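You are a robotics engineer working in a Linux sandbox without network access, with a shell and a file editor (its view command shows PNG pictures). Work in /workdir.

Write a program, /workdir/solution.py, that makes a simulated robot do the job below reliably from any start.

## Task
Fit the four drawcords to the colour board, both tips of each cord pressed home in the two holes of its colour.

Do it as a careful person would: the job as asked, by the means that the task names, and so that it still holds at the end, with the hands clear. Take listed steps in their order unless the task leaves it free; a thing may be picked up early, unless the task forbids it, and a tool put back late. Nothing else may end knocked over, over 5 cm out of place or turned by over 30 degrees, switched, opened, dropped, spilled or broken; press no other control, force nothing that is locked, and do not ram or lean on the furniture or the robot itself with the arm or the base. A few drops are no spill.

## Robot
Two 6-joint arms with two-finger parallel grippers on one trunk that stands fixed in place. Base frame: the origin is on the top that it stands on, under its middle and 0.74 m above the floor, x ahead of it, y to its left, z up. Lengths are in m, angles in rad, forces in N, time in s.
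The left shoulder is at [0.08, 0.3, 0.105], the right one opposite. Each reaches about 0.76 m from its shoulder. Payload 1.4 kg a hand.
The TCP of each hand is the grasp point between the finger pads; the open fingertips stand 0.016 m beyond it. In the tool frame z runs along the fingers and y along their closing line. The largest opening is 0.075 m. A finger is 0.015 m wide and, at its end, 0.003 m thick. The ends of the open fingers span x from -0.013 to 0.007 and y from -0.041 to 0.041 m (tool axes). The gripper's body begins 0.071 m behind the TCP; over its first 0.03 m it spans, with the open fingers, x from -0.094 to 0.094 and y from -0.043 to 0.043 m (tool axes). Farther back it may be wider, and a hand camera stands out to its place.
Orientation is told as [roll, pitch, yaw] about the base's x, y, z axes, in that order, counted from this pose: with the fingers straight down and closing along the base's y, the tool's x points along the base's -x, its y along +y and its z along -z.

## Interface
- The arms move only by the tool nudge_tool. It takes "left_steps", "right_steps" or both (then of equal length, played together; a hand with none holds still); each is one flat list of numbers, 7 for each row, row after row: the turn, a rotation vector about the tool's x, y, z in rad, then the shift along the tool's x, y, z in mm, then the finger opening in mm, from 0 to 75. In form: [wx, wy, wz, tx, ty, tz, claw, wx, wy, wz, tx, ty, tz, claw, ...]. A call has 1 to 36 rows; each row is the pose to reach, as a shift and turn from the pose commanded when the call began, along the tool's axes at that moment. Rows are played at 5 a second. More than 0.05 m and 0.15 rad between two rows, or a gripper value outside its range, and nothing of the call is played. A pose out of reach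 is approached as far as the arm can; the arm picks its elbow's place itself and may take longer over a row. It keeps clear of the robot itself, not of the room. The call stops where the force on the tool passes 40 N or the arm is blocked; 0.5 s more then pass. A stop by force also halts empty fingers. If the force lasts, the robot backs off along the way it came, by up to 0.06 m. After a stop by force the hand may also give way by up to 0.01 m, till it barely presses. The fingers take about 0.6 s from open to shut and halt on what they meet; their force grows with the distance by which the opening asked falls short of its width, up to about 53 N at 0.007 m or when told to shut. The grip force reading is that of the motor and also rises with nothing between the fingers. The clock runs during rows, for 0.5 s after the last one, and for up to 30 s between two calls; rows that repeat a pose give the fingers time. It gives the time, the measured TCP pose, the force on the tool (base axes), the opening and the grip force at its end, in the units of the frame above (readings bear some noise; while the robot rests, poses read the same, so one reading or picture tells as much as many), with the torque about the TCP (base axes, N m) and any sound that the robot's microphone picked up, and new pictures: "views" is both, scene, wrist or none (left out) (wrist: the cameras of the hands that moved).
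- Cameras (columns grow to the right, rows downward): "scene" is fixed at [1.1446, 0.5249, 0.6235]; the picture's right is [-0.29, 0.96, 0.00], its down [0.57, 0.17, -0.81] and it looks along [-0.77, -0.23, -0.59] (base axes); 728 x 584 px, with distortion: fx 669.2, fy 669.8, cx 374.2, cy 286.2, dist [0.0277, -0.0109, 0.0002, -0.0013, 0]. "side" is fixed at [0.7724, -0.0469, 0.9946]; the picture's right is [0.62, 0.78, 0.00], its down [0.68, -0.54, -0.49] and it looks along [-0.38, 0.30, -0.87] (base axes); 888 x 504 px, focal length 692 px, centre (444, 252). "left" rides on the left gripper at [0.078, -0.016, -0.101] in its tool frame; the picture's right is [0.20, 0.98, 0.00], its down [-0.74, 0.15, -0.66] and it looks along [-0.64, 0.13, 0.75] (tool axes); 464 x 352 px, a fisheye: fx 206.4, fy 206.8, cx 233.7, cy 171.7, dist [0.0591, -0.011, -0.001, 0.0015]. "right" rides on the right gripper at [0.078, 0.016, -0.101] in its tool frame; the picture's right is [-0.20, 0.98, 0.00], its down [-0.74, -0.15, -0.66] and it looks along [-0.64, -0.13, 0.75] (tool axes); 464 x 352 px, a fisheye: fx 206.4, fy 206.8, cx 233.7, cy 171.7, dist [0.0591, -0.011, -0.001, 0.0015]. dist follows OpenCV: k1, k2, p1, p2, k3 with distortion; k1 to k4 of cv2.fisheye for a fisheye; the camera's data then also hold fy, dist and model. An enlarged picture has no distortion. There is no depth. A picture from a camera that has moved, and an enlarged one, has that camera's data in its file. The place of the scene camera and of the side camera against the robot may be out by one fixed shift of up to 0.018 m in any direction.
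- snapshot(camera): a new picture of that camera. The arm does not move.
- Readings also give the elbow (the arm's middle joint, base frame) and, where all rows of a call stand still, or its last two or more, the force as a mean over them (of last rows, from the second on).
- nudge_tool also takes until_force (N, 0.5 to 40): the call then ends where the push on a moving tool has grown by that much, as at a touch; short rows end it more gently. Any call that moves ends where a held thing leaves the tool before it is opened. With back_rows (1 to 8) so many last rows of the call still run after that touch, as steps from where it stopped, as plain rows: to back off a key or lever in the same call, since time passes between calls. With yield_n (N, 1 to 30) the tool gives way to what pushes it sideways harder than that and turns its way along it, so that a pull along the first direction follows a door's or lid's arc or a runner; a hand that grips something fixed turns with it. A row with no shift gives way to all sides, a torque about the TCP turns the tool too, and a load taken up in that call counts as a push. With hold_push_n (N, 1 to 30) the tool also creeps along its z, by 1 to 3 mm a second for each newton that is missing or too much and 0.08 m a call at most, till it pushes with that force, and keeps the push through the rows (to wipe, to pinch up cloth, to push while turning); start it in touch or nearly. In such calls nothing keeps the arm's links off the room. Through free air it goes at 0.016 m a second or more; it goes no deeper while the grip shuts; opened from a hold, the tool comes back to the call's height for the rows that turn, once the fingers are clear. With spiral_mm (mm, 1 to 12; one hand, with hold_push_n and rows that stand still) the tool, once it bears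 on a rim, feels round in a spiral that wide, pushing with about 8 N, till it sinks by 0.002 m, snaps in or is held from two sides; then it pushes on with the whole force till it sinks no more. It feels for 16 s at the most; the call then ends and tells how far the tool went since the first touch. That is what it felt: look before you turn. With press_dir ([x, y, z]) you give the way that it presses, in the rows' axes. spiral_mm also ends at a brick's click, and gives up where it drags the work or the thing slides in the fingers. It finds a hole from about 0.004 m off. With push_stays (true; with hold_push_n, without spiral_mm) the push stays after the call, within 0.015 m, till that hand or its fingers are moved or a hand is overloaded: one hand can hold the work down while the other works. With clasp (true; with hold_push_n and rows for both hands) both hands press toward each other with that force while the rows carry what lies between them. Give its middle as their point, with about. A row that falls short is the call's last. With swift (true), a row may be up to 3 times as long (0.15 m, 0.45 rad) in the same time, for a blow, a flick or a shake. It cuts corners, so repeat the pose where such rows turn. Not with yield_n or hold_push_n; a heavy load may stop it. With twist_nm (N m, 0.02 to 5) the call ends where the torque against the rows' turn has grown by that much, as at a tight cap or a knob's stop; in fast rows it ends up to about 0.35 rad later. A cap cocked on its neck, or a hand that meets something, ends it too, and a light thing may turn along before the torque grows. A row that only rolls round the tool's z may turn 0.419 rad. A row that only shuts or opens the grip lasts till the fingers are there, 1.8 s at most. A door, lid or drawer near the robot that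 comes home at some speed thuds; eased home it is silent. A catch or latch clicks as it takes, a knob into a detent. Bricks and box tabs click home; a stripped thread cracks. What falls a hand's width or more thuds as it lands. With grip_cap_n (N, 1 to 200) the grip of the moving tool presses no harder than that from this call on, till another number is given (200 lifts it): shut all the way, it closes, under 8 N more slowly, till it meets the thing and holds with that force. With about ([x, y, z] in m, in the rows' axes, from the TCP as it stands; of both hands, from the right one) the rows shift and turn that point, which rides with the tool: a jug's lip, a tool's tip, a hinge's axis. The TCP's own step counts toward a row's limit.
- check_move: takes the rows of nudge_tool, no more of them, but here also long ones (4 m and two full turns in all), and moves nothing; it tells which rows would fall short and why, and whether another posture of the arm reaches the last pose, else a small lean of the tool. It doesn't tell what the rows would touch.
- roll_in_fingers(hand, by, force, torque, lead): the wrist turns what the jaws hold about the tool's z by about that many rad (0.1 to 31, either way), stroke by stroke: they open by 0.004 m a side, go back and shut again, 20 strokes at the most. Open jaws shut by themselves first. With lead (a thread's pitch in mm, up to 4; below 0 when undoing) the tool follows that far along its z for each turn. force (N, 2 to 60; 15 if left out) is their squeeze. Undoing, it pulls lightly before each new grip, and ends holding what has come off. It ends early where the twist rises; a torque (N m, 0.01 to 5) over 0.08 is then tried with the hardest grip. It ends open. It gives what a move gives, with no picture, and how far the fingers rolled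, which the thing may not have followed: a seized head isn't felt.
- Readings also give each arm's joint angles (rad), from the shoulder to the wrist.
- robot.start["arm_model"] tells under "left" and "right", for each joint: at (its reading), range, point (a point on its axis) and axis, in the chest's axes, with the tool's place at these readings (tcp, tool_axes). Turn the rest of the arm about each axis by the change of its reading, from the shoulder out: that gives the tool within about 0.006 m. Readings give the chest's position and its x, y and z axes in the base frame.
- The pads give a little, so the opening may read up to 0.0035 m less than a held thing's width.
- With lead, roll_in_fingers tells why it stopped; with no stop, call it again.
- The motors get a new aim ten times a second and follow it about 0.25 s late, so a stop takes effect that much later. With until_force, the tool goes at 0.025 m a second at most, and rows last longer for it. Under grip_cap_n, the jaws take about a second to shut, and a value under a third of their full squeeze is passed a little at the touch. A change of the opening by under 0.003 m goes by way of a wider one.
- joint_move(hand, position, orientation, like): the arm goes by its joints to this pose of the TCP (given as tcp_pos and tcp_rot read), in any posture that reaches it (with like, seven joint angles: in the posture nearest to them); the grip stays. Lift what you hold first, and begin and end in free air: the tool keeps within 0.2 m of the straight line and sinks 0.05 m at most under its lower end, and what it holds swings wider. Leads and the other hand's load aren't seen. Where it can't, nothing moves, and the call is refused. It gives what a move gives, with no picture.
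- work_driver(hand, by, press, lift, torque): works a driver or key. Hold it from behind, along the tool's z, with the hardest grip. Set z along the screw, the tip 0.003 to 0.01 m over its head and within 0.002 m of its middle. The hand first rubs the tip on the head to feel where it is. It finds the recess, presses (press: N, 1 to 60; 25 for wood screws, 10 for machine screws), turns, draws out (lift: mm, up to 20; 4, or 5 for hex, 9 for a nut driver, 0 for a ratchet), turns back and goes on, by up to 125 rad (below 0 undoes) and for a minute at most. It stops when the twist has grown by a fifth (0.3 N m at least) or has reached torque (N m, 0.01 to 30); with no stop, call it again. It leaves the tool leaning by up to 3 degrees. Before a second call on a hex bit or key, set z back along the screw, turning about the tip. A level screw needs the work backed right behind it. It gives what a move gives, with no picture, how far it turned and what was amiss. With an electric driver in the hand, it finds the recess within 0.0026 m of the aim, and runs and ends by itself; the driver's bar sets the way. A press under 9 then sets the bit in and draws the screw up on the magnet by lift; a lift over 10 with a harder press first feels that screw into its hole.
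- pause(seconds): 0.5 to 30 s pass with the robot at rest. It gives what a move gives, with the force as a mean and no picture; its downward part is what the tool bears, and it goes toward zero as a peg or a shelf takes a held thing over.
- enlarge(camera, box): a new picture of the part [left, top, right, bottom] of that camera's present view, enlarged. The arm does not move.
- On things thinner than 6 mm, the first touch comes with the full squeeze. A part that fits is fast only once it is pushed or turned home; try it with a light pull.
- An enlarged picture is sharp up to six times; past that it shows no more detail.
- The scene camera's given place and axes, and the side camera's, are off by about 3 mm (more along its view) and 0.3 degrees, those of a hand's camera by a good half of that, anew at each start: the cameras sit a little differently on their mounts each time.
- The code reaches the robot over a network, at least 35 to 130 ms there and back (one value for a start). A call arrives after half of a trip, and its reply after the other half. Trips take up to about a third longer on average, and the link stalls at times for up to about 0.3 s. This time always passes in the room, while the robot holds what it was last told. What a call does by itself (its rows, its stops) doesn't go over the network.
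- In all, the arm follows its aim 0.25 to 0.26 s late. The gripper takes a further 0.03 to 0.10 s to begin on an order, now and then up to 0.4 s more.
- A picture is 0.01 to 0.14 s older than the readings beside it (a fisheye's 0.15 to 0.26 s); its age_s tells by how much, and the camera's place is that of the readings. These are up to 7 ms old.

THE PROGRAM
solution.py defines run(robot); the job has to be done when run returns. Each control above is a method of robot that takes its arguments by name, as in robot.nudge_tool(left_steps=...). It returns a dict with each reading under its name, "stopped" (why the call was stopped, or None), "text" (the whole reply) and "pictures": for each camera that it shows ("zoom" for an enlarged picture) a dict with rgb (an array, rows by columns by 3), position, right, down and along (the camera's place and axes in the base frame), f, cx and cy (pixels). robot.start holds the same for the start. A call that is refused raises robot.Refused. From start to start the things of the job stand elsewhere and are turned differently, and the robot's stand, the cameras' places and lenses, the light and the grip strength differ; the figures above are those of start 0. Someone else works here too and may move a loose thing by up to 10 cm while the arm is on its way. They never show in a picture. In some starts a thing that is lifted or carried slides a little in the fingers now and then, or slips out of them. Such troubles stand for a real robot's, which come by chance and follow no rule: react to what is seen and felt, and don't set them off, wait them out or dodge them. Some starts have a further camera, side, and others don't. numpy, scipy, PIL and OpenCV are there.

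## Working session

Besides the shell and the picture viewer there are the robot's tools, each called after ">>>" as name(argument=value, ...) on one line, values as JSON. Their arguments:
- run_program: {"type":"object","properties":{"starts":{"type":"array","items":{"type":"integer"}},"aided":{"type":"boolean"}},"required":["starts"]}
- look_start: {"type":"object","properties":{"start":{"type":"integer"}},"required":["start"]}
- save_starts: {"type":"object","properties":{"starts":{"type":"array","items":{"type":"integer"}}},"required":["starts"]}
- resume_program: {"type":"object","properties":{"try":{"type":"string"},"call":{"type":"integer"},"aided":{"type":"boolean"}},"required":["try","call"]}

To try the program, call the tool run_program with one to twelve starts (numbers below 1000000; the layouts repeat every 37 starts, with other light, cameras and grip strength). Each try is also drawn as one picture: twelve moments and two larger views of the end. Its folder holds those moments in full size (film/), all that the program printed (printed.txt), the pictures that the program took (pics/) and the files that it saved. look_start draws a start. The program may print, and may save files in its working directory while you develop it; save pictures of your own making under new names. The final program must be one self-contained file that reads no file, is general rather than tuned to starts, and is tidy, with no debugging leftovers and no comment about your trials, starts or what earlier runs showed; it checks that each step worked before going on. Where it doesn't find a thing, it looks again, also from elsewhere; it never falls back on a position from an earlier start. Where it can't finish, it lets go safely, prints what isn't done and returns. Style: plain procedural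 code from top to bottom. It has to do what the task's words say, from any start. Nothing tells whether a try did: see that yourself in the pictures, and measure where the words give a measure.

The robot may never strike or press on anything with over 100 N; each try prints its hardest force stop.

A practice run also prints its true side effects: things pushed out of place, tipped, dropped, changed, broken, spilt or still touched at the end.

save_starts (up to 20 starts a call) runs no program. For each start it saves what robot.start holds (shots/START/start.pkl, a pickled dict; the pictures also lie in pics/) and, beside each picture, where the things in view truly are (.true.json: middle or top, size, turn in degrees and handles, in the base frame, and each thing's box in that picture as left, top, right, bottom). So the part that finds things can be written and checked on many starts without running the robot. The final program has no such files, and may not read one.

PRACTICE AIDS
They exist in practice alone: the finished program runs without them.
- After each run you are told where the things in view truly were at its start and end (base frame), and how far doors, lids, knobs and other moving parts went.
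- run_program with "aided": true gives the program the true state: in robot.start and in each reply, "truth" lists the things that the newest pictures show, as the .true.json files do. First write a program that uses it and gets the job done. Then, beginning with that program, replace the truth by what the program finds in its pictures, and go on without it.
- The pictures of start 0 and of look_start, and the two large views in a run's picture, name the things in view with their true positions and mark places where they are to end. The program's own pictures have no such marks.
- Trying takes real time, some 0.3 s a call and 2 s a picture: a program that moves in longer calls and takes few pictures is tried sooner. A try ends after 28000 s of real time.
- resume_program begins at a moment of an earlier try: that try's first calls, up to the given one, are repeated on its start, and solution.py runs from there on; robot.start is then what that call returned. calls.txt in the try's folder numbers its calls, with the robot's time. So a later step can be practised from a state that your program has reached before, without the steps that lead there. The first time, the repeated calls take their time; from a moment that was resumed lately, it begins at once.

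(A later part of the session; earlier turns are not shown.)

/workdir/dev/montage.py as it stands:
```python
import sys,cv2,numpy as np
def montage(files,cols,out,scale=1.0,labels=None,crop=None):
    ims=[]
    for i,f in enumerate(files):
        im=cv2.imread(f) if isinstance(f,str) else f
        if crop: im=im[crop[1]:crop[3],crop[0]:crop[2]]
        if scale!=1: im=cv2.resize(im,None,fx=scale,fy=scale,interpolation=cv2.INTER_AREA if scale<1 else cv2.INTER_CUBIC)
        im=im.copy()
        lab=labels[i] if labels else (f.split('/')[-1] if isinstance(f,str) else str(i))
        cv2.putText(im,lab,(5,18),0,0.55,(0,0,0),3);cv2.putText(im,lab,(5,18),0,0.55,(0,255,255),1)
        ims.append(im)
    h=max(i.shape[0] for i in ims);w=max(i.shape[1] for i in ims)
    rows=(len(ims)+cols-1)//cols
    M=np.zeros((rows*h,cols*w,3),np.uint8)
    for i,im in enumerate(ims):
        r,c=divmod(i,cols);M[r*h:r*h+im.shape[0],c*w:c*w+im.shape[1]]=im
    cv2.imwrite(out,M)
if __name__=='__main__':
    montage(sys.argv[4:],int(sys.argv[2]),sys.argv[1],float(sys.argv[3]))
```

View /workdir/viz/m1.png

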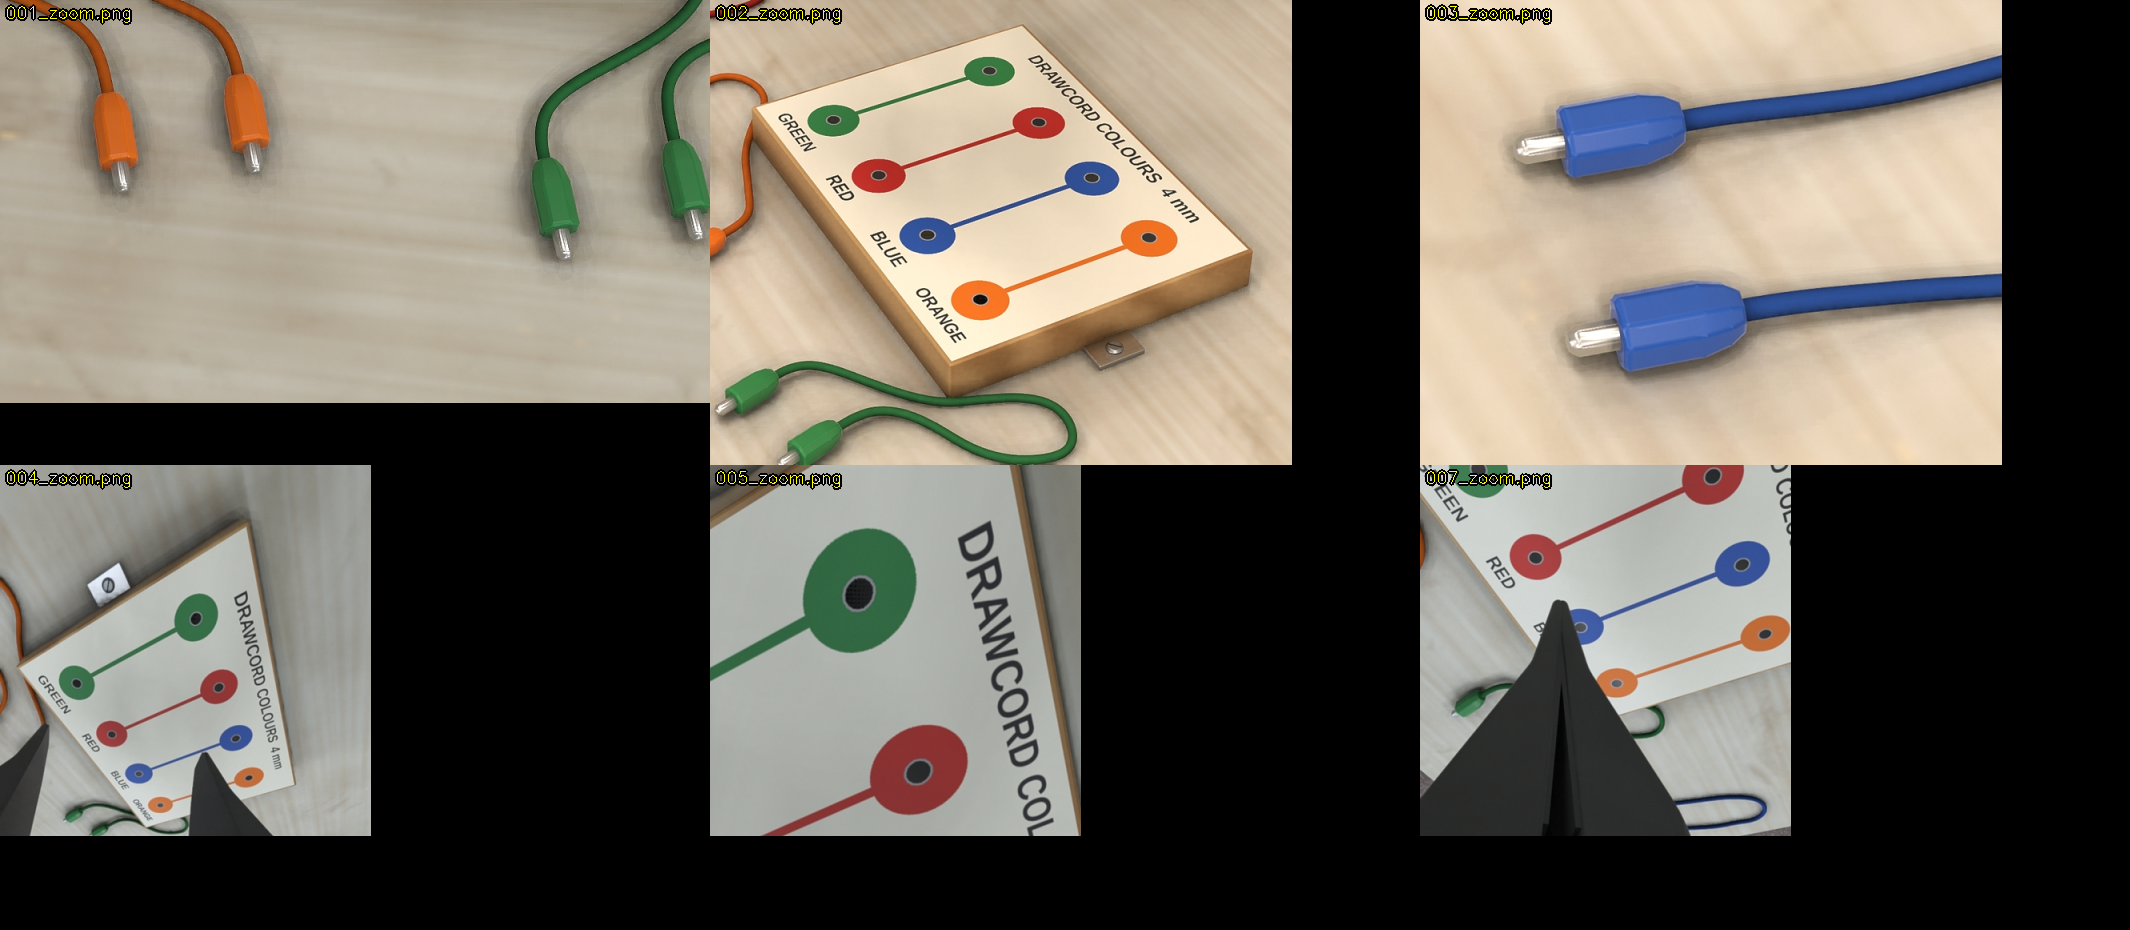

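```bash
cd /workdir; cat > dev/base.py <<'E'
import numpy as np, cv2, pickle
from scipy.spatial.transform import Rotation as Rot
R0=np.diag([-1.,1,-1])
def tcp(r,h='left'):
    return np.array(r[h+'_tcp_pos']), Rot.from_euler('xyz',r[h+'_tcp_rot']).as_matrix()@R0
def rpy(R): return Rot.from_matrix(R@R0.T).as_euler('xyz')
def rv(v): return Rot.from_rotvec(v).as_matrix()
def project(c,P):
    P=np.atleast_2d(P)-c['position']
    X=np.stack([P@c['right'],P@c['down'],P@c['along']],1)
    fy=c.get('fy',c['f'])
    if c.get('model')=='fisheye':
        r=np.hypot(X[:,0],X[:,1]);t=np.arctan2(r,X[:,2]);k=c['dist']
        d=t*(1+k[0]*t**2+k[1]*t**4+k[2]*t**6+k[3]*t**8)/np.maximum(r,1e-12)
        x,y=X[:,0]*d,X[:,1]*d
    else:
        x,y=X[:,0]/X[:,2],X[:,1]/X[:,2]
        if 'dist' in c:
            k1,k2,p1,p2,k3=c['dist'];r2=x*x+y*y;g=1+k1*r2+k2*r2**2+k3*r2**3
            x,y=x*g+2*p1*x*y+p2*(r2+2*x*x),y*g+p1*(r2+2*y*y)+2*p2*x*y
    return np.stack([c['cx']+c['f']*x,c['cy']+fy*y],1)
class Arm:
    def __init__(s,st,h='left'):
        m=st['arm_model'][h];k=[0,1,3,4,5,6]
        s.at=np.array(m['at'])[k];s.rng=np.array(m['range'])[k]
        c=np.array(st['chest position'])
        s.pt=np.array(m['point'])[k]+c;s.ax=np.array(m['axis'])[k];s.ax/=np.linalg.norm(s.ax,axis=1)[:,None]
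        s.p=np.array(m['tcp'])+c;s.R=Rot.from_matrix(np.array(m['tool_axes']).T).as_matrix()
    def fk(s,q,jac=False):
        R=np.eye(3);t=np.zeros(3);A=[];P=[]
        for i in range(6):
            A.append(R@s.ax[i]);P.append(R@s.pt[i]+t)
            Q=cv2.Rodrigues(s.ax[i]*(q[i]-s.at[i]))[0]
            t=t+R@(s.pt[i]-Q@s.pt[i]);R=R@Q
        p=R@s.p+t
        if not jac: return p,R@s.R
        A=np.array(A);P=np.array(P)
        return p,R@s.R,np.vstack([np.cross(A,p-P).T,A.T]),P
    def ik(s,p,R,q0=None,margin=0.0):
        q=np.array(s.at if q0 is None else q0,float)
        for _ in range(60):
            pp,RR,J,_P=s.fk(q,True)
            e=np.r_[p-pp,0.2*cv2.Rodrigues(R@RR.T)[0].ravel()];J[3:]*=0.2
            if np.linalg.norm(e)<2e-4: break
            dq=J.T@np.linalg.solve(J@J.T+1e-4*np.eye(6),e)
            dq*=min(1,0.4/np.abs(dq).max())
            q=np.clip(q+dq,s.rng[:,0]+margin,s.rng[:,1]-margin)
        return q,np.linalg.norm(e)
E
cat > dev/e1.py <<'E'
def run(robot):
    r=robot.start
    def zoom(r):
        p,R=tcp(r)
        for cam in ['scene','side']:
            c=robot.start['pictures'][cam]
            u=project(c,p-0.06*R[:,2])[0];w=c['f']*0.15/np.linalg.norm(p-c['position'])
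            robot.enlarge(camera=cam,box=[int(u[0]-w),int(u[1]-w*.8),int(u[0]+w),int(u[1]+w*.8)])
    zoom(r)
    r=robot.nudge_tool(left_steps=sum([[0,0,1.5*k/12,0,0,-3*k,30] for k in range(1,13)],[]));print(r['text'])
    zoom(r)
    r=robot.nudge_tool(left_steps=sum([[0,0,-1.5*k/12,0,0,0,30] for k in range(1,13)],[]));print(r['text'])
    r=robot.nudge_tool(left_steps=sum([[0,-1.5*k/12,0,0,0,0,30] for k in range(1,13)],[]));print(r['text'])
    zoom(r)
E
cat dev/base.py dev/e1.py > solution.py
```

```text
(no output)
```

>>> run_program(starts=[1])

```text
start 1: the program ran to its end; ended at 10 s after 9 calls; force stops 0; side effects: none; picture: runs/004_start1/film.png
truly, at the start (base frame, m): green drawcord middle [0.618, 0.343, 0.003]; green cord tip middle [0.667, 0.273, 0.006], turned 48.0 degrees; green cord tip middle [0.691, 0.308, 0.006], turned 48.0 degrees; red drawcord middle [0.241, 0.139, 0.003]; red cord tip middle [0.302, 0.083, 0.006], turned 62.0 degrees; red cord tip middle [0.322, 0.12, 0.006], turned 62.0 degrees; blue drawcord middle [0.608, 0.443, 0.003]; blue cord tip middle [0.683, 0.405, 0.006], turned 78.0 degrees; blue cord tip middle [0.692, 0.446, 0.006], turned 78.0 degrees; orange drawcord middle [0.463, 0.211, 0.003]; orange cord tip middle [0.5, 0.182, 0.006], turned 20.0 degrees; orange cord tip middle [0.539, 0.197, 0.006], turned 21.0 degrees; mailer right front ear middle [0.107, -0.21, 0.002], turned to -0.0 degrees (shut 90.0, open 0.0); label middle [0.168, 0.023, 0.075], turned 45.0 degrees; label feeder middle [0.141, 0.05, 0.038], turned 45.0 degrees; mailer right inner wall middle [0.098, -0.1, 0.002], turned to 0.0 degrees (shut 90.0, open 0.0)
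truly, at the end (base frame, m): green drawcord middle [0.618, 0.343, 0.003]; green cord tip middle [0.667, 0.273, 0.006], turned 48.0 degrees; green cord tip middle [0.691, 0.308, 0.006], turned 48.0 degrees; red drawcord middle [0.241, 0.139, 0.003]; red cord tip middle [0.302, 0.083, 0.006], turned 62.0 degrees; red cord tip middle [0.322, 0.12, 0.006], turned 62.0 degrees; blue drawcord middle [0.608, 0.443, 0.003]; blue cord tip middle [0.683, 0.405, 0.006], turned 78.0 degrees; blue cord tip middle [0.692, 0.446, 0.006], turned 78.0 degrees; orange drawcord middle [0.463, 0.211, 0.003]; orange cord tip middle [0.5, 0.182, 0.006], turned 20.0 degrees; orange cord tip middle [0.539, 0.197, 0.006], turned 21.0 degrees; mailer right front ear middle [0.107, -0.21, 0.002], turned to -0.0 degrees (shut 90.0, open 0.0); label middle [0.168, 0.023, 0.075], turned 45.0 degrees; label feeder middle [0.141, 0.05, 0.038], turned 45.0 degrees; mailer right inner wall middle [0.098, -0.1, 0.002], turned to 0.0 degrees (shut 90.0, open 0.0)
truly, parts that move: mailer right front ear turns from 90 (shut) to 0 (open) degrees: -0 at the start, -0 to -0 on the way, -0 at the end; mailer right inner wall turns from 90 (shut) to 0 (open) degrees: 0 at the start, 0 to 0 on the way, 0 at the end
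time_s: 3.3
left_tcp_pos: [0.4021, 0.2946, 0.1486]
left_tcp_rot: [-0.009, -0.014, -1.487]
left_force: [4.3, 0.3, 1.7]
left_torque: [0.02, -0.07, 0.02]
left_opening: 0.0307
left_grasp_force: 0.0
left_joint angles: [0.134, 0.311, 0.0, 1.368, 1.47, 1.555, -1.353]
left_elbow: [0.1589, 0.2854, 0.3571]
right_tcp_pos: [0.3987, -0.2947, 0.1205]
right_tcp_rot: [0.012, 0.019, -0.005]
right_force: [0.4, 0.0, 1.0]
right_torque: [0.0, 0.01, 0.03]
right_opening: 0.075
right_grasp_force: 0.2
right_joint angles: [0.007, 0.454, 0.0, 1.286, 1.421, 1.559, 0.012]
right_elbow: [0.1963, -0.2972, 0.3426]
left joints allow a turn about the tool's z of: [0.524, -3.665]
chest position: [0.0001, -0.0, 0.105]
chest axes: [[1.0, 0.0, 0.0], [0.0, 1.0, 0.0], [0.0, 0.0, 1.0]]
time_s: 6.5
left_tcp_pos: [0.3963, 0.2936, 0.1516]
left_tcp_rot: [-0.014, 0.004, -0.01]
left_force: [-1.4, -0.8, -1.6]
left_torque: [-0.03, -0.05, -0.01]
left_opening: 0.0307
left_grasp_force: 0.1
left_joint angles: [0.012, 0.445, 0.0, 1.171, 1.529, 1.557, 0.002]
left_elbow: [0.1933, 0.2984, 0.3425]
right_tcp_pos: [0.3987, -0.2947, 0.1205]
right_tcp_rot: [0.012, 0.019, -0.005]
right_force: [-0.7, 0.4, -0.7]
right_torque: [0.03, 0.01, 0.0]
right_opening: 0.075
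right_grasp_force: 0.0
right_joint angles: [0.007, 0.454, 0.0, 1.286, 1.421, 1.559, 0.012]
right_elbow: [0.1963, -0.2972, 0.3426]
left joints allow a turn about the tool's z of: [2.094, -2.094]
chest position: [0.0001, -0.0, 0.105]
chest axes: [[1.0, 0.0, 0.0], [0.0, 1.0, 0.0], [0.0, 0.0, 1.0]]
time_s: 9.7
left_tcp_pos: [0.3977, 0.295, 0.1554]
left_tcp_rot: [-0.208, -1.496, 0.208]
left_force: [0.6, -0.8, 1.7]
left_torque: [-0.03, 0.08, 0.09]
left_opening: 0.0307
left_grasp_force: 0.0
left_joint angles: [0.024, -0.588, 0.0, 2.84, -0.607, 1.595, 0.017]
left_elbow: [-0.0636, 0.3014, 0.3272]
right_tcp_pos: [0.3986, -0.2947, 0.1205]
right_tcp_rot: [0.012, 0.019, -0.005]
right_force: [0.9, 0.0, 0.5]
right_torque: [0.01, 0.03, -0.02]
right_opening: 0.075
right_grasp_force: 0.1
right_joint angles: [0.007, 0.454, 0.0, 1.286, 1.421, 1.559, 0.012]
right_elbow: [0.1963, -0.2972, 0.3426]
left joints allow a turn about the tool's z of: [2.094, -1.92]
chest position: [0.0001, -0.0, 0.105]
chest axes: [[1.0, 0.0, 0.0], [0.0, 1.0, 0.0], [0.0, 0.0, 1.0]]
```

```bash
cd /workdir; P=runs/004_start1/pics; python3 dev/montage.py viz/m1.png 3 0.8 $P/00*_zoom.png
```

```text
(no output)
```

View /workdir/viz/m1.png

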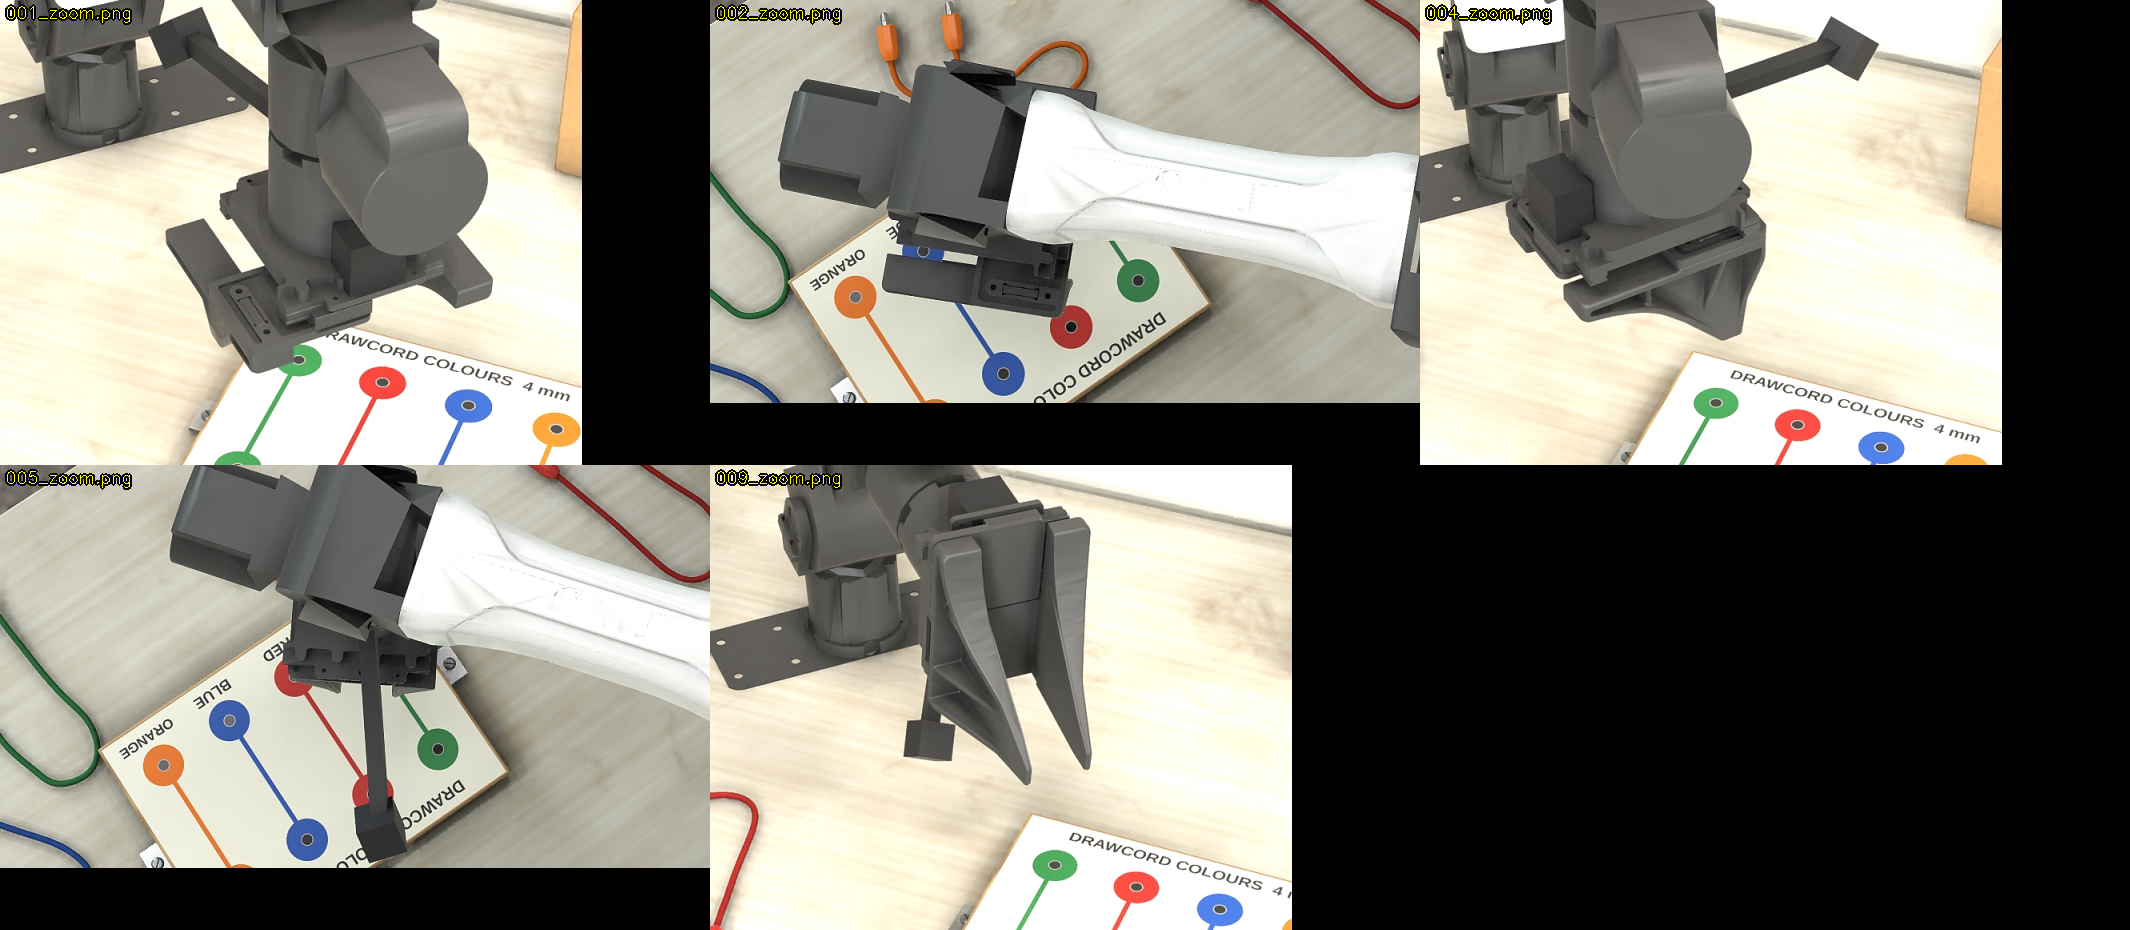

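```bash
cd /workdir; cat >> dev/tools.py <<'E'
import json,sys,os,glob
sys.path.insert(0,'/workdir/dev')
from base import *
from montage import montage
np.set_printoptions(precision=4,suppress=True,linewidth=180)
def cam(f):
    f=f.replace('.png','').replace('.json','')
    c=json.load(open(f+'.json'))
    for k in ['position','right','down','along','dist']:
        if k in c:c[k]=np.array(c[k])
    c['rgb']=cv2.imread(f+'.png')[:,:,::-1].copy()
    return c
def ray0(c,u):
    d=c['along']+c['right']*(u[0]-c['cx'])/c['f']+c['down']*(u[1]-c['cy'])/c['f'];return d/np.linalg.norm(d)
def tri(obs):
    A=np.zeros((3,3));b=np.zeros(3)
    for c,u in obs:
        d=ray0(c,u);M=np.eye(3)-np.outer(d,d);A+=M;b+=M@c['position']
    return np.linalg.solve(A,b)
E
python3 - <<'E'
import sys;sys.path.insert(0,'dev')
from tools import *
P='runs/004_start1/pics/'
a,b=cam(P+'004_zoom'),cam(P+'005_zoom')
X=tri([(a,((1847-1420)/.8,48/.8)),(b,(381/.8,(830-465)/.8))])
p,R=tcp({'left_tcp_pos':[0.4021, 0.2946, 0.1486],'left_tcp_rot':[-0.009, -0.014, -1.487]})
print(X,(X-p)@R)
c=cam(P+'009_zoom');p,R=tcp({'left_tcp_pos':[0.3977, 0.295, 0.1554],'left_tcp_rot':[-0.208, -1.496, 0.208]})
im=cv2.resize(c['rgb'][:,:,::-1],None,fx=1.6,fy=1.6)
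for q in [(0,-.015,0),(0,.015,0),(0,-.015,.016),(0,.015,.016),(0.078,-.016,-.101),(.045,-.015,-.071),(-.045,-.015,-.071),(.045,.015,-.071),(-.045,.015,-.071),(X-[0.4021, 0.2946, 0.1486])@tcp({'left_tcp_pos':[0.4021, 0.2946, 0.1486],'left_tcp_rot':[-0.009, -0.014, -1.487]})[1]]:
    u=project(c,p+R@np.array(q))[0]*1.6;cv2.circle(im,tuple(int(x) for x in u),3,(0,0,255),-1)
cv2.imwrite('viz/m1.png',im[:700,150:900])
E
```

```text
[0.3711 0.3816 0.2744] [ 0.0875 -0.0248 -0.1268]
```

View /workdir/viz/m1.png

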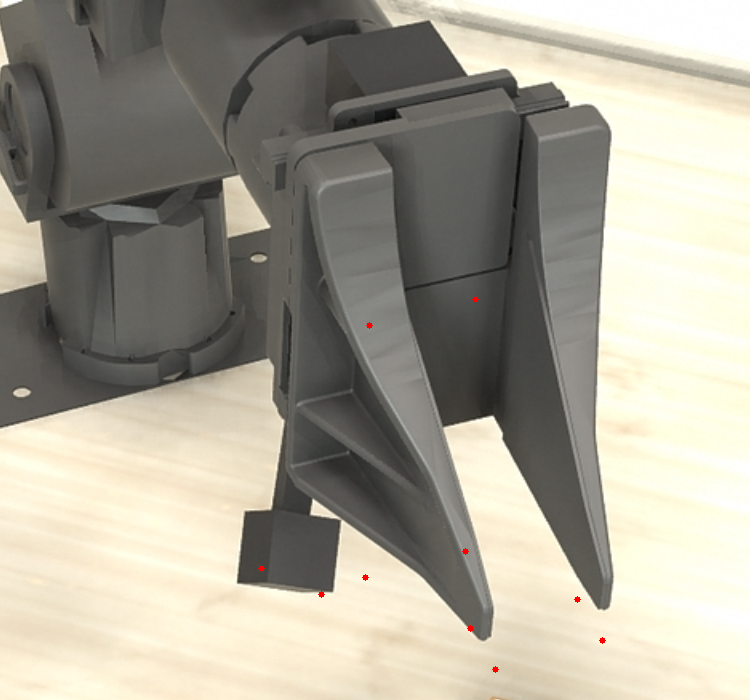

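```bash
cd /workdir; cat > dev/reach.py <<'E'
from tools import *
st=pickle.load(open('shots/0/start.pkl','rb'));A=Arm(st)
def frame(az,lean,sgn):
    # tool leans so its z points toward azimuth az, lean from vertical; sgn=+1 camera below, -1 camera on top
    p=np.array([np.cos(az),np.sin(az),0]);up=np.array([0,0,1.])
    z=p*np.sin(lean)-up*np.cos(lean);x=-sgn*(p*np.cos(lean)+up*np.sin(lean))
    return np.stack([x,np.cross(z,x),z],1)
def solve(p,R):
    best=None
    for q0 in [A.at,[0,.8,1.5,0,1.57,0],[0,.8,1.5,1,.7,1.5],[0,.8,1.5,1,2.4,-1.5],[0,.8,1.5,1,.7,-1.5],[0,.8,1.5,1,2.4,1.5]]:
        q,e=A.ik(p,R,q0)
        if e<1e-3:
            return q,min((q-A.rng[:,0]).min(),(A.rng[:,1]-q).min())
    return None,-1
if __name__=='__main__':
  tips=[]
  for s in sorted(map(int,os.listdir('shots'))):
    for t in json.load(open(f'shots/{s}/pics/000_scene.true.json'))['things']:
        if 'tip' in t['name']: tips.append((s,t['name'][0],np.array(t['centre']),np.radians(t['yaw']-90)))
  for lean,sgn in [(25,1),(35,1),(45,1),(50,-1)]:
    bad=[];mm=[]
    for s,n,c,az in tips[::2] if sgn<0 else tips:
        q,m=solve(c+[0,0,.005],frame(az,np.radians(lean),sgn));mm.append(m)
        if m<0.1: bad.append((s,n,c[:2].round(2).tolist(),round(np.degrees(az)),round(float(m),2)))
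    print(lean,sgn,len(bad),len(mm),bad[:14])
  for P in [(0.36,0.30,.04),(0.43,0.25,.04),(0.43,0.40,.04),(0.52,0.36,.04)]:
    for lean,sgn in [(55,-1),(50,-1),(45,-1),(35,1)]:
        print(P,lean,sgn,' '.join(f'{az}:{m:.2f}' for az in range(-180,180,10) for q,m in [solve(np.array(P),frame(np.radians(az),np.radians(lean),sgn))] if m>0))
E
cd dev; ln -sfn ../shots shots; time python3 reach.py
```

```text
25 1 109 296 [(0, 'b', [0.7, 0.42], -61, -1.0), (0, 'b', [0.73, 0.44], -61, -1.0), (1, 'g', [0.67, 0.27], -42, -1.0), (1, 'g', [0.69, 0.31], -42, -1.0), (1, 'b', [0.68, 0.4], -12, -1.0), (1, 'b', [0.69, 0.45], -12, -1.0), (2, 'g', [0.6, 0.46], -31, -1.0), (2, 'b', [0.7, 0.44], -17, -1.0), (2, 'b', [0.72, 0.48], -17, -1.0), (3, 'b', [0.65, 0.39], -68, -1.0), (3, 'b', [0.69, 0.4], -68, -1.0), (5, 'b', [0.75, 0.38], -63, -1.0), (5, 'b', [0.79, 0.4], -63, -1.0), (6, 'g', [0.61, 0.29], -59, -1.0)]
35 1 88 296 [(0, 'b', [0.7, 0.42], -61, -1.0), (0, 'b', [0.73, 0.44], -61, -1.0), (1, 'g', [0.67, 0.27], -42, -1.0), (1, 'g', [0.69, 0.31], -42, -1.0), (1, 'b', [0.68, 0.4], -12, -1.0), (1, 'b', [0.69, 0.45], -12, -1.0), (2, 'b', [0.7, 0.44], -17, -1.0), (2, 'b', [0.72, 0.48], -17, -1.0), (3, 'b', [0.65, 0.39], -68, -1.0), (3, 'b', [0.69, 0.4], -68, -1.0), (5, 'b', [0.75, 0.38], -63, -1.0), (5, 'b', [0.79, 0.4], -63, -1.0), (6, 'b', [0.69, 0.44], -55, -1.0), (6, 'b', [0.73, 0.46], -55, -1.0)]
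45 1 68 296 [(0, 'b', [0.7, 0.42], -61, -1.0), (0, 'b', [0.73, 0.44], -61, -1.0), (1, 'g', [0.69, 0.31], -42, -1.0), (2, 'b', [0.7, 0.44], -17, -1.0), (2, 'b', [0.72, 0.48], -17, -1.0), (3, 'b', [0.65, 0.39], -68, -1.0), (3, 'b', [0.69, 0.4], -68, -1.0), (5, 'b', [0.75, 0.38], -63, -1.0), (5, 'b', [0.79, 0.4], -63, -1.0), (6, 'b', [0.69, 0.44], -55, -1.0), (6, 'b', [0.73, 0.46], -55, -1.0), (8, 'b', [0.69, 0.45], -33, -1.0), (8, 'b', [0.72, 0.48], -33, -1.0), (9, 'b', [0.73, 0.42], -44, -1.0)]
50 -1 135 148 [(0, 'g', [0.59, 0.28], -30, -1.0), (0, 'r', [0.35, 0.05], -47, -1.0), (0, 'b', [0.7, 0.42], -61, -1.0), (0, 'o', [0.49, 0.18], -30, -1.0), (1, 'g', [0.67, 0.27], -42, -1.0), (1, 'r', [0.3, 0.08], -28, -1.0), (1, 'b', [0.68, 0.4], -12, -1.0), (1, 'o', [0.5, 0.18], -70, 0.07), (2, 'g', [0.57, 0.43], -31, -1.0), (2, 'r', [0.35, 0.04], -41, -1.0), (2, 'b', [0.7, 0.44], -17, -1.0), (2, 'o', [0.45, 0.15], -7, -1.0), (3, 'g', [0.61, 0.25], -20, -1.0), (3, 'r', [0.3, 0.05], -38, -1.0)]
(0.36, 0.3, 0.04) 55 -1 -100:0.10 -90:0.26 -80:0.46 -70:0.61 -60:0.57 -50:0.26 50:0.25 60:0.56 70:0.61 80:0.46 90:0.26 100:0.10
(0.36, 0.3, 0.04) 50 -1 -110:0.02 -100:0.16 -90:0.32 -80:0.50 -70:0.68 -60:0.52 -50:0.24 50:0.24 60:0.52 70:0.68 80:0.50 90:0.32 100:0.16 110:0.03
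(0.36, 0.3, 0.04) 45 -1 -110:0.09 -100:0.22 -90:0.37 -80:0.53 -70:0.72 -60:0.48 -50:0.22 50:0.22 60:0.48 70:0.72 80:0.53 90:0.37 100:0.22 110:0.09
(0.36, 0.3, 0.04) 35 1 -100:0.06 -90:0.25 -80:0.46 -70:0.67 -60:0.82 -50:0.80 -40:0.74 -30:0.69 -20:0.66 -10:0.64 0:0.63 10:0.64 20:0.66 30:0.69 40:0.74 50:0.80 60:0.82 70:0.67 80:0.46 90:0.25 100:0.06
(0.43, 0.25, 0.04) 55 -1 -100:0.11 -90:0.36 -80:0.59 -70:0.43 -60:0.11 50:0.28 60:0.58 70:0.49 80:0.22
(0.43, 0.25, 0.04) 50 -1 -100:0.17 -90:0.41 -80:0.66 -70:0.41 -60:0.12 50:0.27 60:0.55 70:0.52 80:0.28 90:0.06
(0.43, 0.25, 0.04) 45 -1 -110:0.04 -100:0.23 -90:0.44 -80:0.63 -70:0.38 -60:0.13 40:0.00 50:0.26 60:0.52 70:0.54 80:0.32 90:0.12
(0.43, 0.25, 0.04) 35 1 -110:0.05 -100:0.25 -90:0.46 -80:0.62 -70:0.77 -60:0.91 -50:1.02 -40:0.98 -30:0.93 -20:0.91 -10:0.90 0:0.90 10:0.92 20:0.96 30:1.01 40:0.96 50:0.84 60:0.69 70:0.54 80:0.35 90:0.14
(0.43, 0.4, 0.04) 55 -1 -80:0.02 -70:0.27 -60:0.56 -50:0.49 -40:0.18 70:0.17 80:0.48 90:0.57 100:0.28 110:0.02
(0.43, 0.4, 0.04) 50 -1 -80:0.09 -70:0.32 -60:0.58 -50:0.46 -40:0.18 70:0.18 80:0.46 90:0.59 100:0.33 110:0.09
(0.43, 0.4, 0.04) 45 -1 -80:0.15 -70:0.36 -60:0.59 -50:0.44 -40:0.18 70:0.17 80:0.43 90:0.60 100:0.37 110:0.16
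(0.43, 0.4, 0.04) 35 1 -90:0.00 -80:0.20 -70:0.40 -60:0.57 -50:0.72 -40:0.86 -30:0.99 -20:1.03 -10:0.99 0:0.95 10:0.94 20:0.94 30:0.95 40:0.99 50:1.03 60:0.99 70:0.87 80:0.72 90:0.57 100:0.41 110:0.20 120:0.01
(0.52, 0.36, 0.04) 55 -1 -70:0.37 -60:0.42 -50:0.11 70:0.27 80:0.56 90:0.17
(0.52, 0.36, 0.04) 50 -1 -80:0.03 -70:0.39 -60:0.41 -50:0.13 70:0.27 80:0.55 90:0.21
(0.52, 0.36, 0.04) 45 -1 -80:0.09 -70:0.40 -60:0.39 -50:0.14 60:0.02 70:0.27 80:0.52 90:0.25
(0.52, 0.36, 0.04) 35 1 -80:0.17 -70:0.36 -60:0.55 -50:0.71 -40:0.85 -30:0.97 -20:1.06 -10:1.12 0:1.15 10:1.16 20:1.14 30:1.09 40:1.02 50:0.91 60:0.78 70:0.63 80:0.46 90:0.26 100:0.06
real	0m32.845s
user	0m33.002s
sys	0m0.036s
```

```bash
cd /workdir; python3 -c "
import sys;sys.path.insert(0,'dev')
from montage import *
S=[1,3,5,6,9,10,16,17,18,20,24,25,26,28,29,34,35,36,21,33]
montage([f'shots/{s}/pics/000_left.png' for s in S],5,'viz/m1.png',0.85,[str(s) for s in S])
"
python3 - <<'E'
import sys;sys.path.insert(0,'dev')
from tools import *
c=cam('runs/003_start0/pics/002_zoom')
px=[(833,120),(989,71),(878,175),(1038,122),(927,235),(1091,178),(980,299),(1149,238),(753,109),(1022,25),(1251,250),(950,362)]
def pl(u,z):
    d=ray0(c,((u[0]-710)/.8,u[1]/.8));return c['position']+d*(z-c['position'][2])/d[2]
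P=np.array([pl(u,0.02) for u in px]);e=P[6]-P[0];e/=np.linalg.norm(e);f=np.cross([0,0,1],e);o=P[:8].mean(0)
print(o,np.degrees(np.arctan2(e[1],e[0])));print(np.stack([(P-o)@e,(P-o)@f],1))
for z in [0,.002,.004]: print(pl((950,397),z),P[11])
for s in sorted(map(int,os.listdir('shots'))):
    st=pickle.load(open(f'shots/{s}/start.pkl','rb'));p=st['pictures']['side'];l=st['pictures']['left']
    pp,R=tcp(st)
    if s<12:print(s,p['position'],p['f'],p['rgb'].shape,(l['position']-pp)@R,l['along']@R,l['right']@R,l['cx'],l['cy'],l['dist'])
E
```

```text
[0.4304 0.3395 0.02  ] 45.14971481275914
[[-0.0758 -0.0452]
 [-0.0747  0.0453]
 [-0.0258 -0.0453]
 [-0.025   0.0454]
 [ 0.0248 -0.0454]
 [ 0.0256  0.0451]
 [ 0.0748 -0.0452]
 [ 0.0762  0.0453]
 [-0.1035 -0.0771]
 [-0.1028  0.0821]
 [ 0.1058  0.0824]
 [ 0.1034 -0.0766]]
[0.559  0.3594 0.    ] [0.5576 0.3589 0.02  ]
[0.5609 0.36   0.002 ] [0.5576 0.3589 0.02  ]
[0.5628 0.3605 0.004 ] [0.5576 0.3589 0.02  ]
0 [ 0.7724 -0.0469  0.9946] 692.4 (504, 888, 3) [ 0.0769 -0.0161 -0.1007] [-0.6423  0.131   0.7552] [0.2017 0.9794 0.0016] 233.7 171.7 [ 0.0591 -0.011  -0.001   0.0015]
1 [0.3449 0.3966 1.3726] 692.4 (504, 888, 3) [ 0.0765 -0.0156 -0.1009] [-0.643   0.1347  0.754 ] [ 0.2037  0.979  -0.0012] 233.7 171.7 [ 0.0591 -0.011  -0.001   0.0015]
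2 [0.0238 0.2757 1.0754] 692.4 (504, 888, 3) [ 0.0777 -0.0147 -0.1009] [-0.643   0.1333  0.7543] [0.2034 0.979  0.0004] 233.7 171.7 [ 0.0591 -0.011  -0.001   0.0015]
3 [0.6469 0.4199 1.3595] 597.4 (504, 888, 3) [ 0.0777 -0.0169 -0.1006] [-0.6447  0.133   0.7528] [ 0.2002  0.9797 -0.0017] 233.7 171.7 [ 0.0591 -0.011  -0.001   0.0015]
5 [0.3687 0.3881 1.0321] 659.9 (504, 888, 3) [ 0.0769 -0.0156 -0.1006] [-0.6423  0.1332  0.7548] [ 0.2024  0.9794 -0.0006] 233.7 171.7 [ 0.0591 -0.011  -0.001   0.0015]
6 [0.5406 0.0102 1.4107] 692.4 (504, 888, 3) [ 0.0785 -0.0162 -0.1006] [-0.6424  0.1327  0.7548] [0.2038 0.979  0.0012] 233.7 171.7 [ 0.0591 -0.011  -0.001   0.0015]
7 [0.4693 0.3023 1.1383] 477.2 (504, 888, 3) [ 0.0772 -0.0156 -0.1007] [-0.6424  0.1344  0.7545] [ 0.2025  0.9792 -0.002 ] 233.7 171.7 [ 0.0591 -0.011  -0.001   0.0015]
8 [ 0.189  -0.0036  1.4649] 660.8 (504, 888, 3) [ 0.0779 -0.0169 -0.1008] [-0.6427  0.1324  0.7546] [0.2026 0.9793 0.0007] 233.7 171.7 [ 0.0591 -0.011  -0.001   0.0015]
9 [0.8757 0.3884 1.3385] 611.7 (504, 888, 3) [ 0.0785 -0.0163 -0.1006] [-0.6423  0.1335  0.7548] [ 0.2023  0.9794 -0.0011] 233.7 171.7 [ 0.0591 -0.011  -0.001   0.0015]
10 [0.6879 0.0214 1.3802] 692.4 (504, 888, 3) [ 0.0785 -0.0166 -0.1009] [-0.6428  0.1357  0.754 ] [ 0.2036  0.9791 -0.0027] 233.7 171.7 [ 0.0591 -0.011  -0.001   0.0015]
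11 [0.6235 0.1827 1.1122] 692.4 (504, 888, 3) [ 0.0783 -0.0156 -0.1009] [-0.643   0.132   0.7544] [0.2033 0.9791 0.0019] 233.7 171.7 [ 0.0591 -0.011  -0.001   0.0015]
```

View /workdir/viz/m1.png

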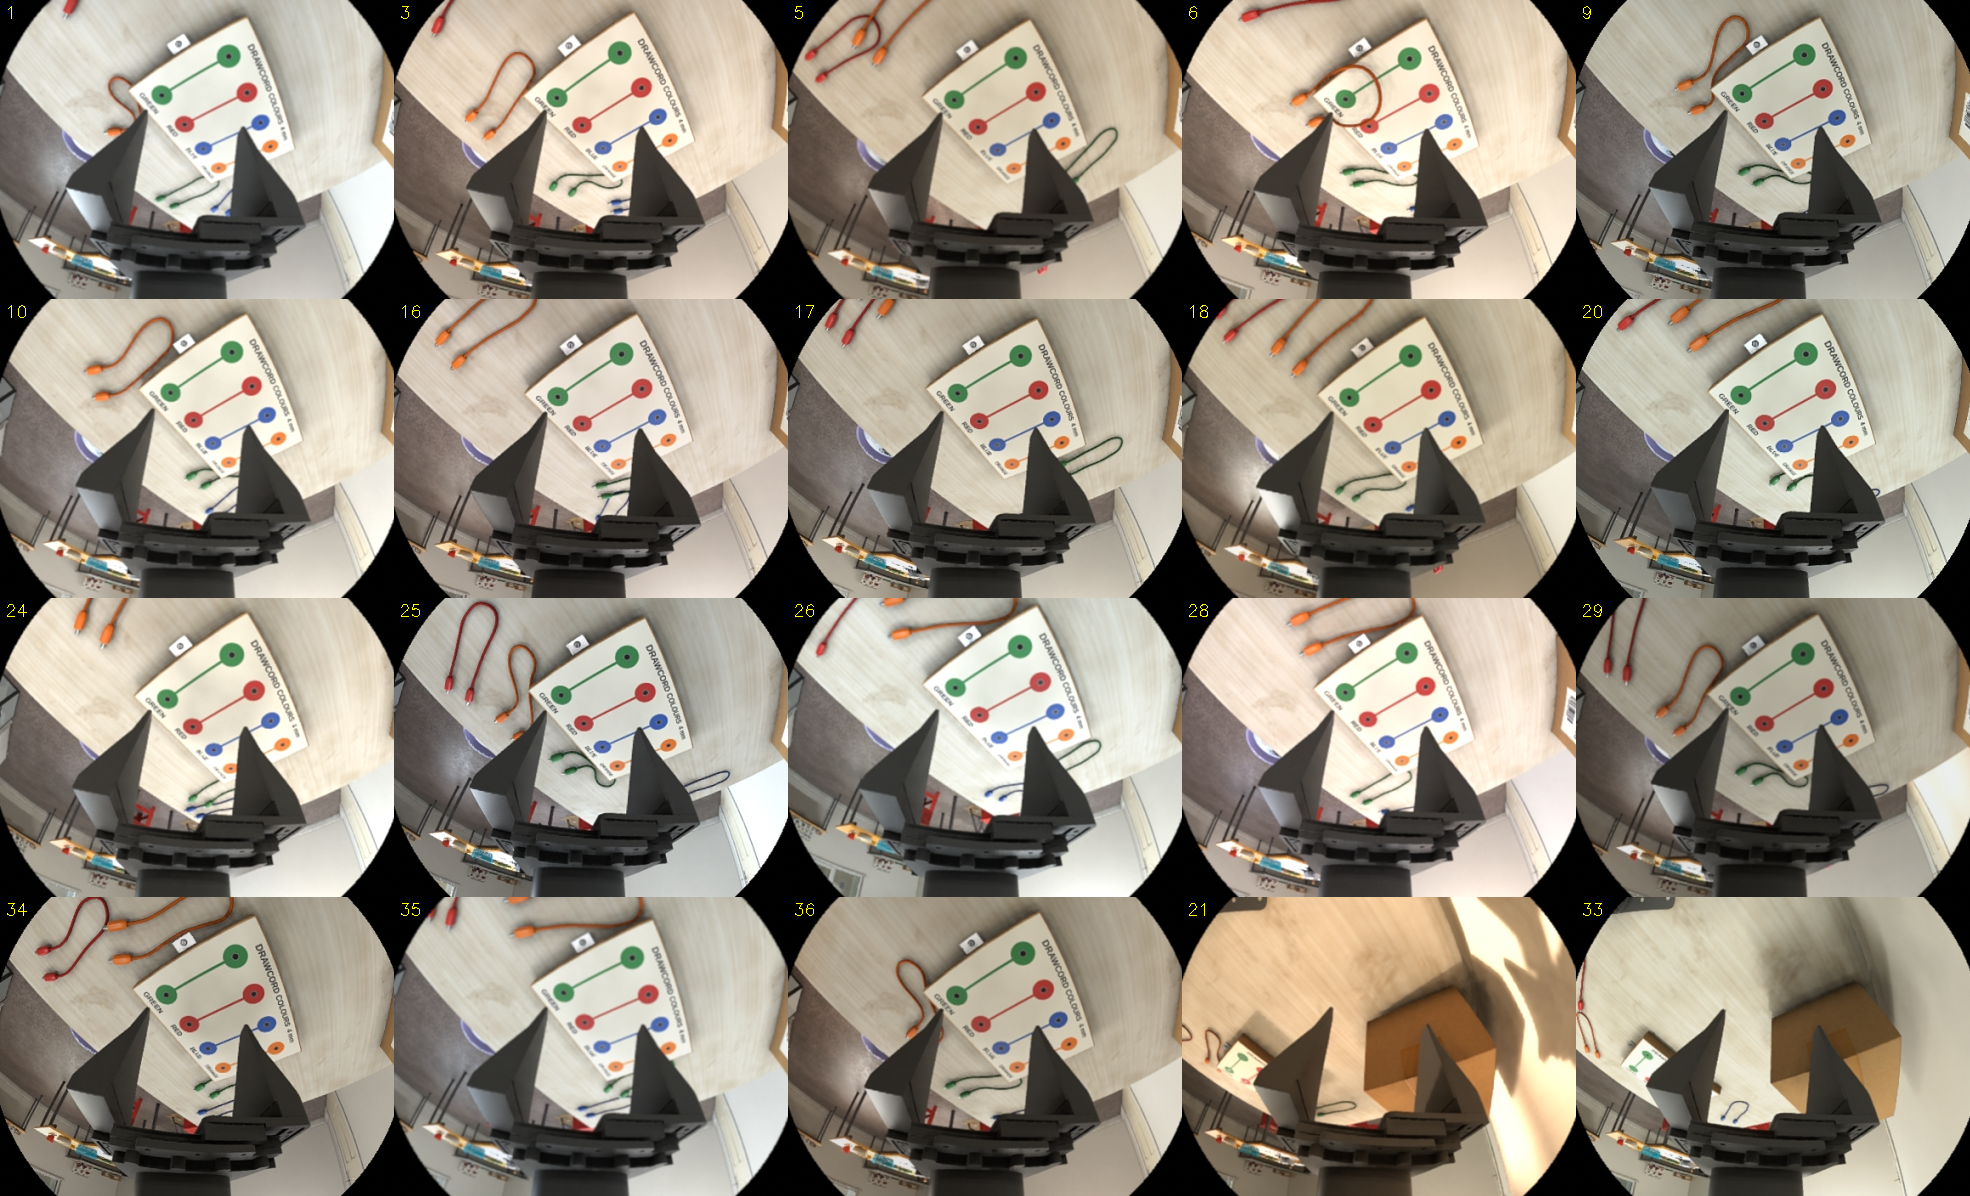

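```bash
cd /workdir; cat >> dev/base.py <<'E'
def frame(az,lean,sgn=1):
    p=np.array([np.cos(az),np.sin(az),0]);up=np.array([0,0,1.])
    z=p*np.sin(lean)-up*np.cos(lean);x=-sgn*(p*np.cos(lean)+up*np.sin(lean))
    return np.stack([x,np.cross(z,x),z],1)
def logR(R): return Rot.from_matrix(R).as_rotvec()
def joints(r,h='left'): return np.array(r[h+'_joint angles'])[[0,1,3,4,5,6]]
def solve(A,p,R):
    for q0 in [A.at,[0,.8,1.5,0,1.57,0],[0,.8,1.5,1,.7,1.5],[0,.8,1.5,1,2.4,-1.5],[0,.8,1.5,1,.7,-1.5],[0,.8,1.5,1,2.4,1.5]]:
        q,e=A.ik(p,R,q0)
        if e<1e-3: return q
E
cat > dev/e2.py <<'E'
def run(robot):
    A=Arm(robot.start);S=dict(r=robot.start,cmd=tcp(robot.start),grip=40);LOG=[]
    def play(poses,**k):
        for i in range(0,len(poses),36):
            p0,R0_=S['cmd'];rows=[]
            for p,R in poses[i:i+36]: rows+=[*logR(R0_.T@R),*((p-p0)@R0_*1000),S['grip']]
            r=robot.nudge_tool(left_steps=[float(x) for x in rows],**(k if i+36>=len(poses) else {}));S['r']=r;S['cmd']=poses[i:i+36][-1]
            LOG.append(dict(cmd=S['cmd'],r={a:b for a,b in r.items()}))
            if r['stopped']: print(r['stopped'])
    def go(p,R,**k):
        qa=A.ik(*S['cmd'],joints(S['r']))[0];qb=solve(A,p,R)
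        if qb is None: print('no ik');return
        a,b=A.fk(qa),A.fk(qb)
        n=int(max(np.abs(qb-qa).sum()/0.14,np.linalg.norm(a[0]-b[0])/0.035))+1
        P=[A.fk(qa+(qb-qa)*t) for t in np.arange(1,n+1)/n]
        P=[(np.array([x[0],x[1],max(x[2],min(a[0][2],b[0][2]))]),y) for x,y in P]
        play(P+[(p,R)],**k)
    d=np.radians
    for P,az,lean,sg in [((.42,.33,.16),0,10,1),((.47,.30,.13),-45,35,1),((.52,.25,.10),-45,35,1),((.47,.25,.10),-80,35,1),((.50,.40,.10),30,35,1),((.62,.33,.16),0,45,1),((.68,.35,.2),0,60,1),((.42,.16,.14),-70,40,1),((.33,.17,.16),-40,10,1),
        ((.41,.33,.12),70,50,-1),((.45,.36,.09),80,55,-1),((.38,.30,.09),60,55,-1),((.48,.33,.09),70,45,-1),((.42,.33,.16),0,10,1),((.41,.33,.12),-70,50,-1),((.45,.33,.09),-65,55,-1),((.38,.34,.09),-60,55,-1),((.42,.33,.16),0,10,1),((.44,.32,.08),70,52,-1)]:
        go(np.array(P),frame(d(az),d(lean),sg),views='wrist')
        print(P,az,lean,sg,np.round(tcp(S['r'])[0]-P,4),np.round(logR(tcp(S['r'])[1]@S['cmd'][1].T),3),S['r']['left_force'])
    p,R=S['cmd']
    for ax in [0,1,2]:
        for s in [1,2,3,4,6,8,7,6,5,4,2,0,-2,-4,-6,-3,0]:
            e=np.zeros(3);e[ax]=s/1000
            play([(p+e,R)],**(dict(views='wrist') if ax<2 and s in(8,4,0,-6) else {}))
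            print(ax,s,np.round((tcp(S['r'])[0]-p)*1000,1),joints(S['r']),S['r']['left_force'])
    for k in range(2):
        r=robot.pause(seconds=2);print(np.round((tcp(r)[0]-p)*1000,1))
    pickle.dump(dict(log=LOG,start=robot.start),open('log.pkl','wb'))
E
cat dev/base.py dev/e2.py > solution.py
```

```text
(no output)
```

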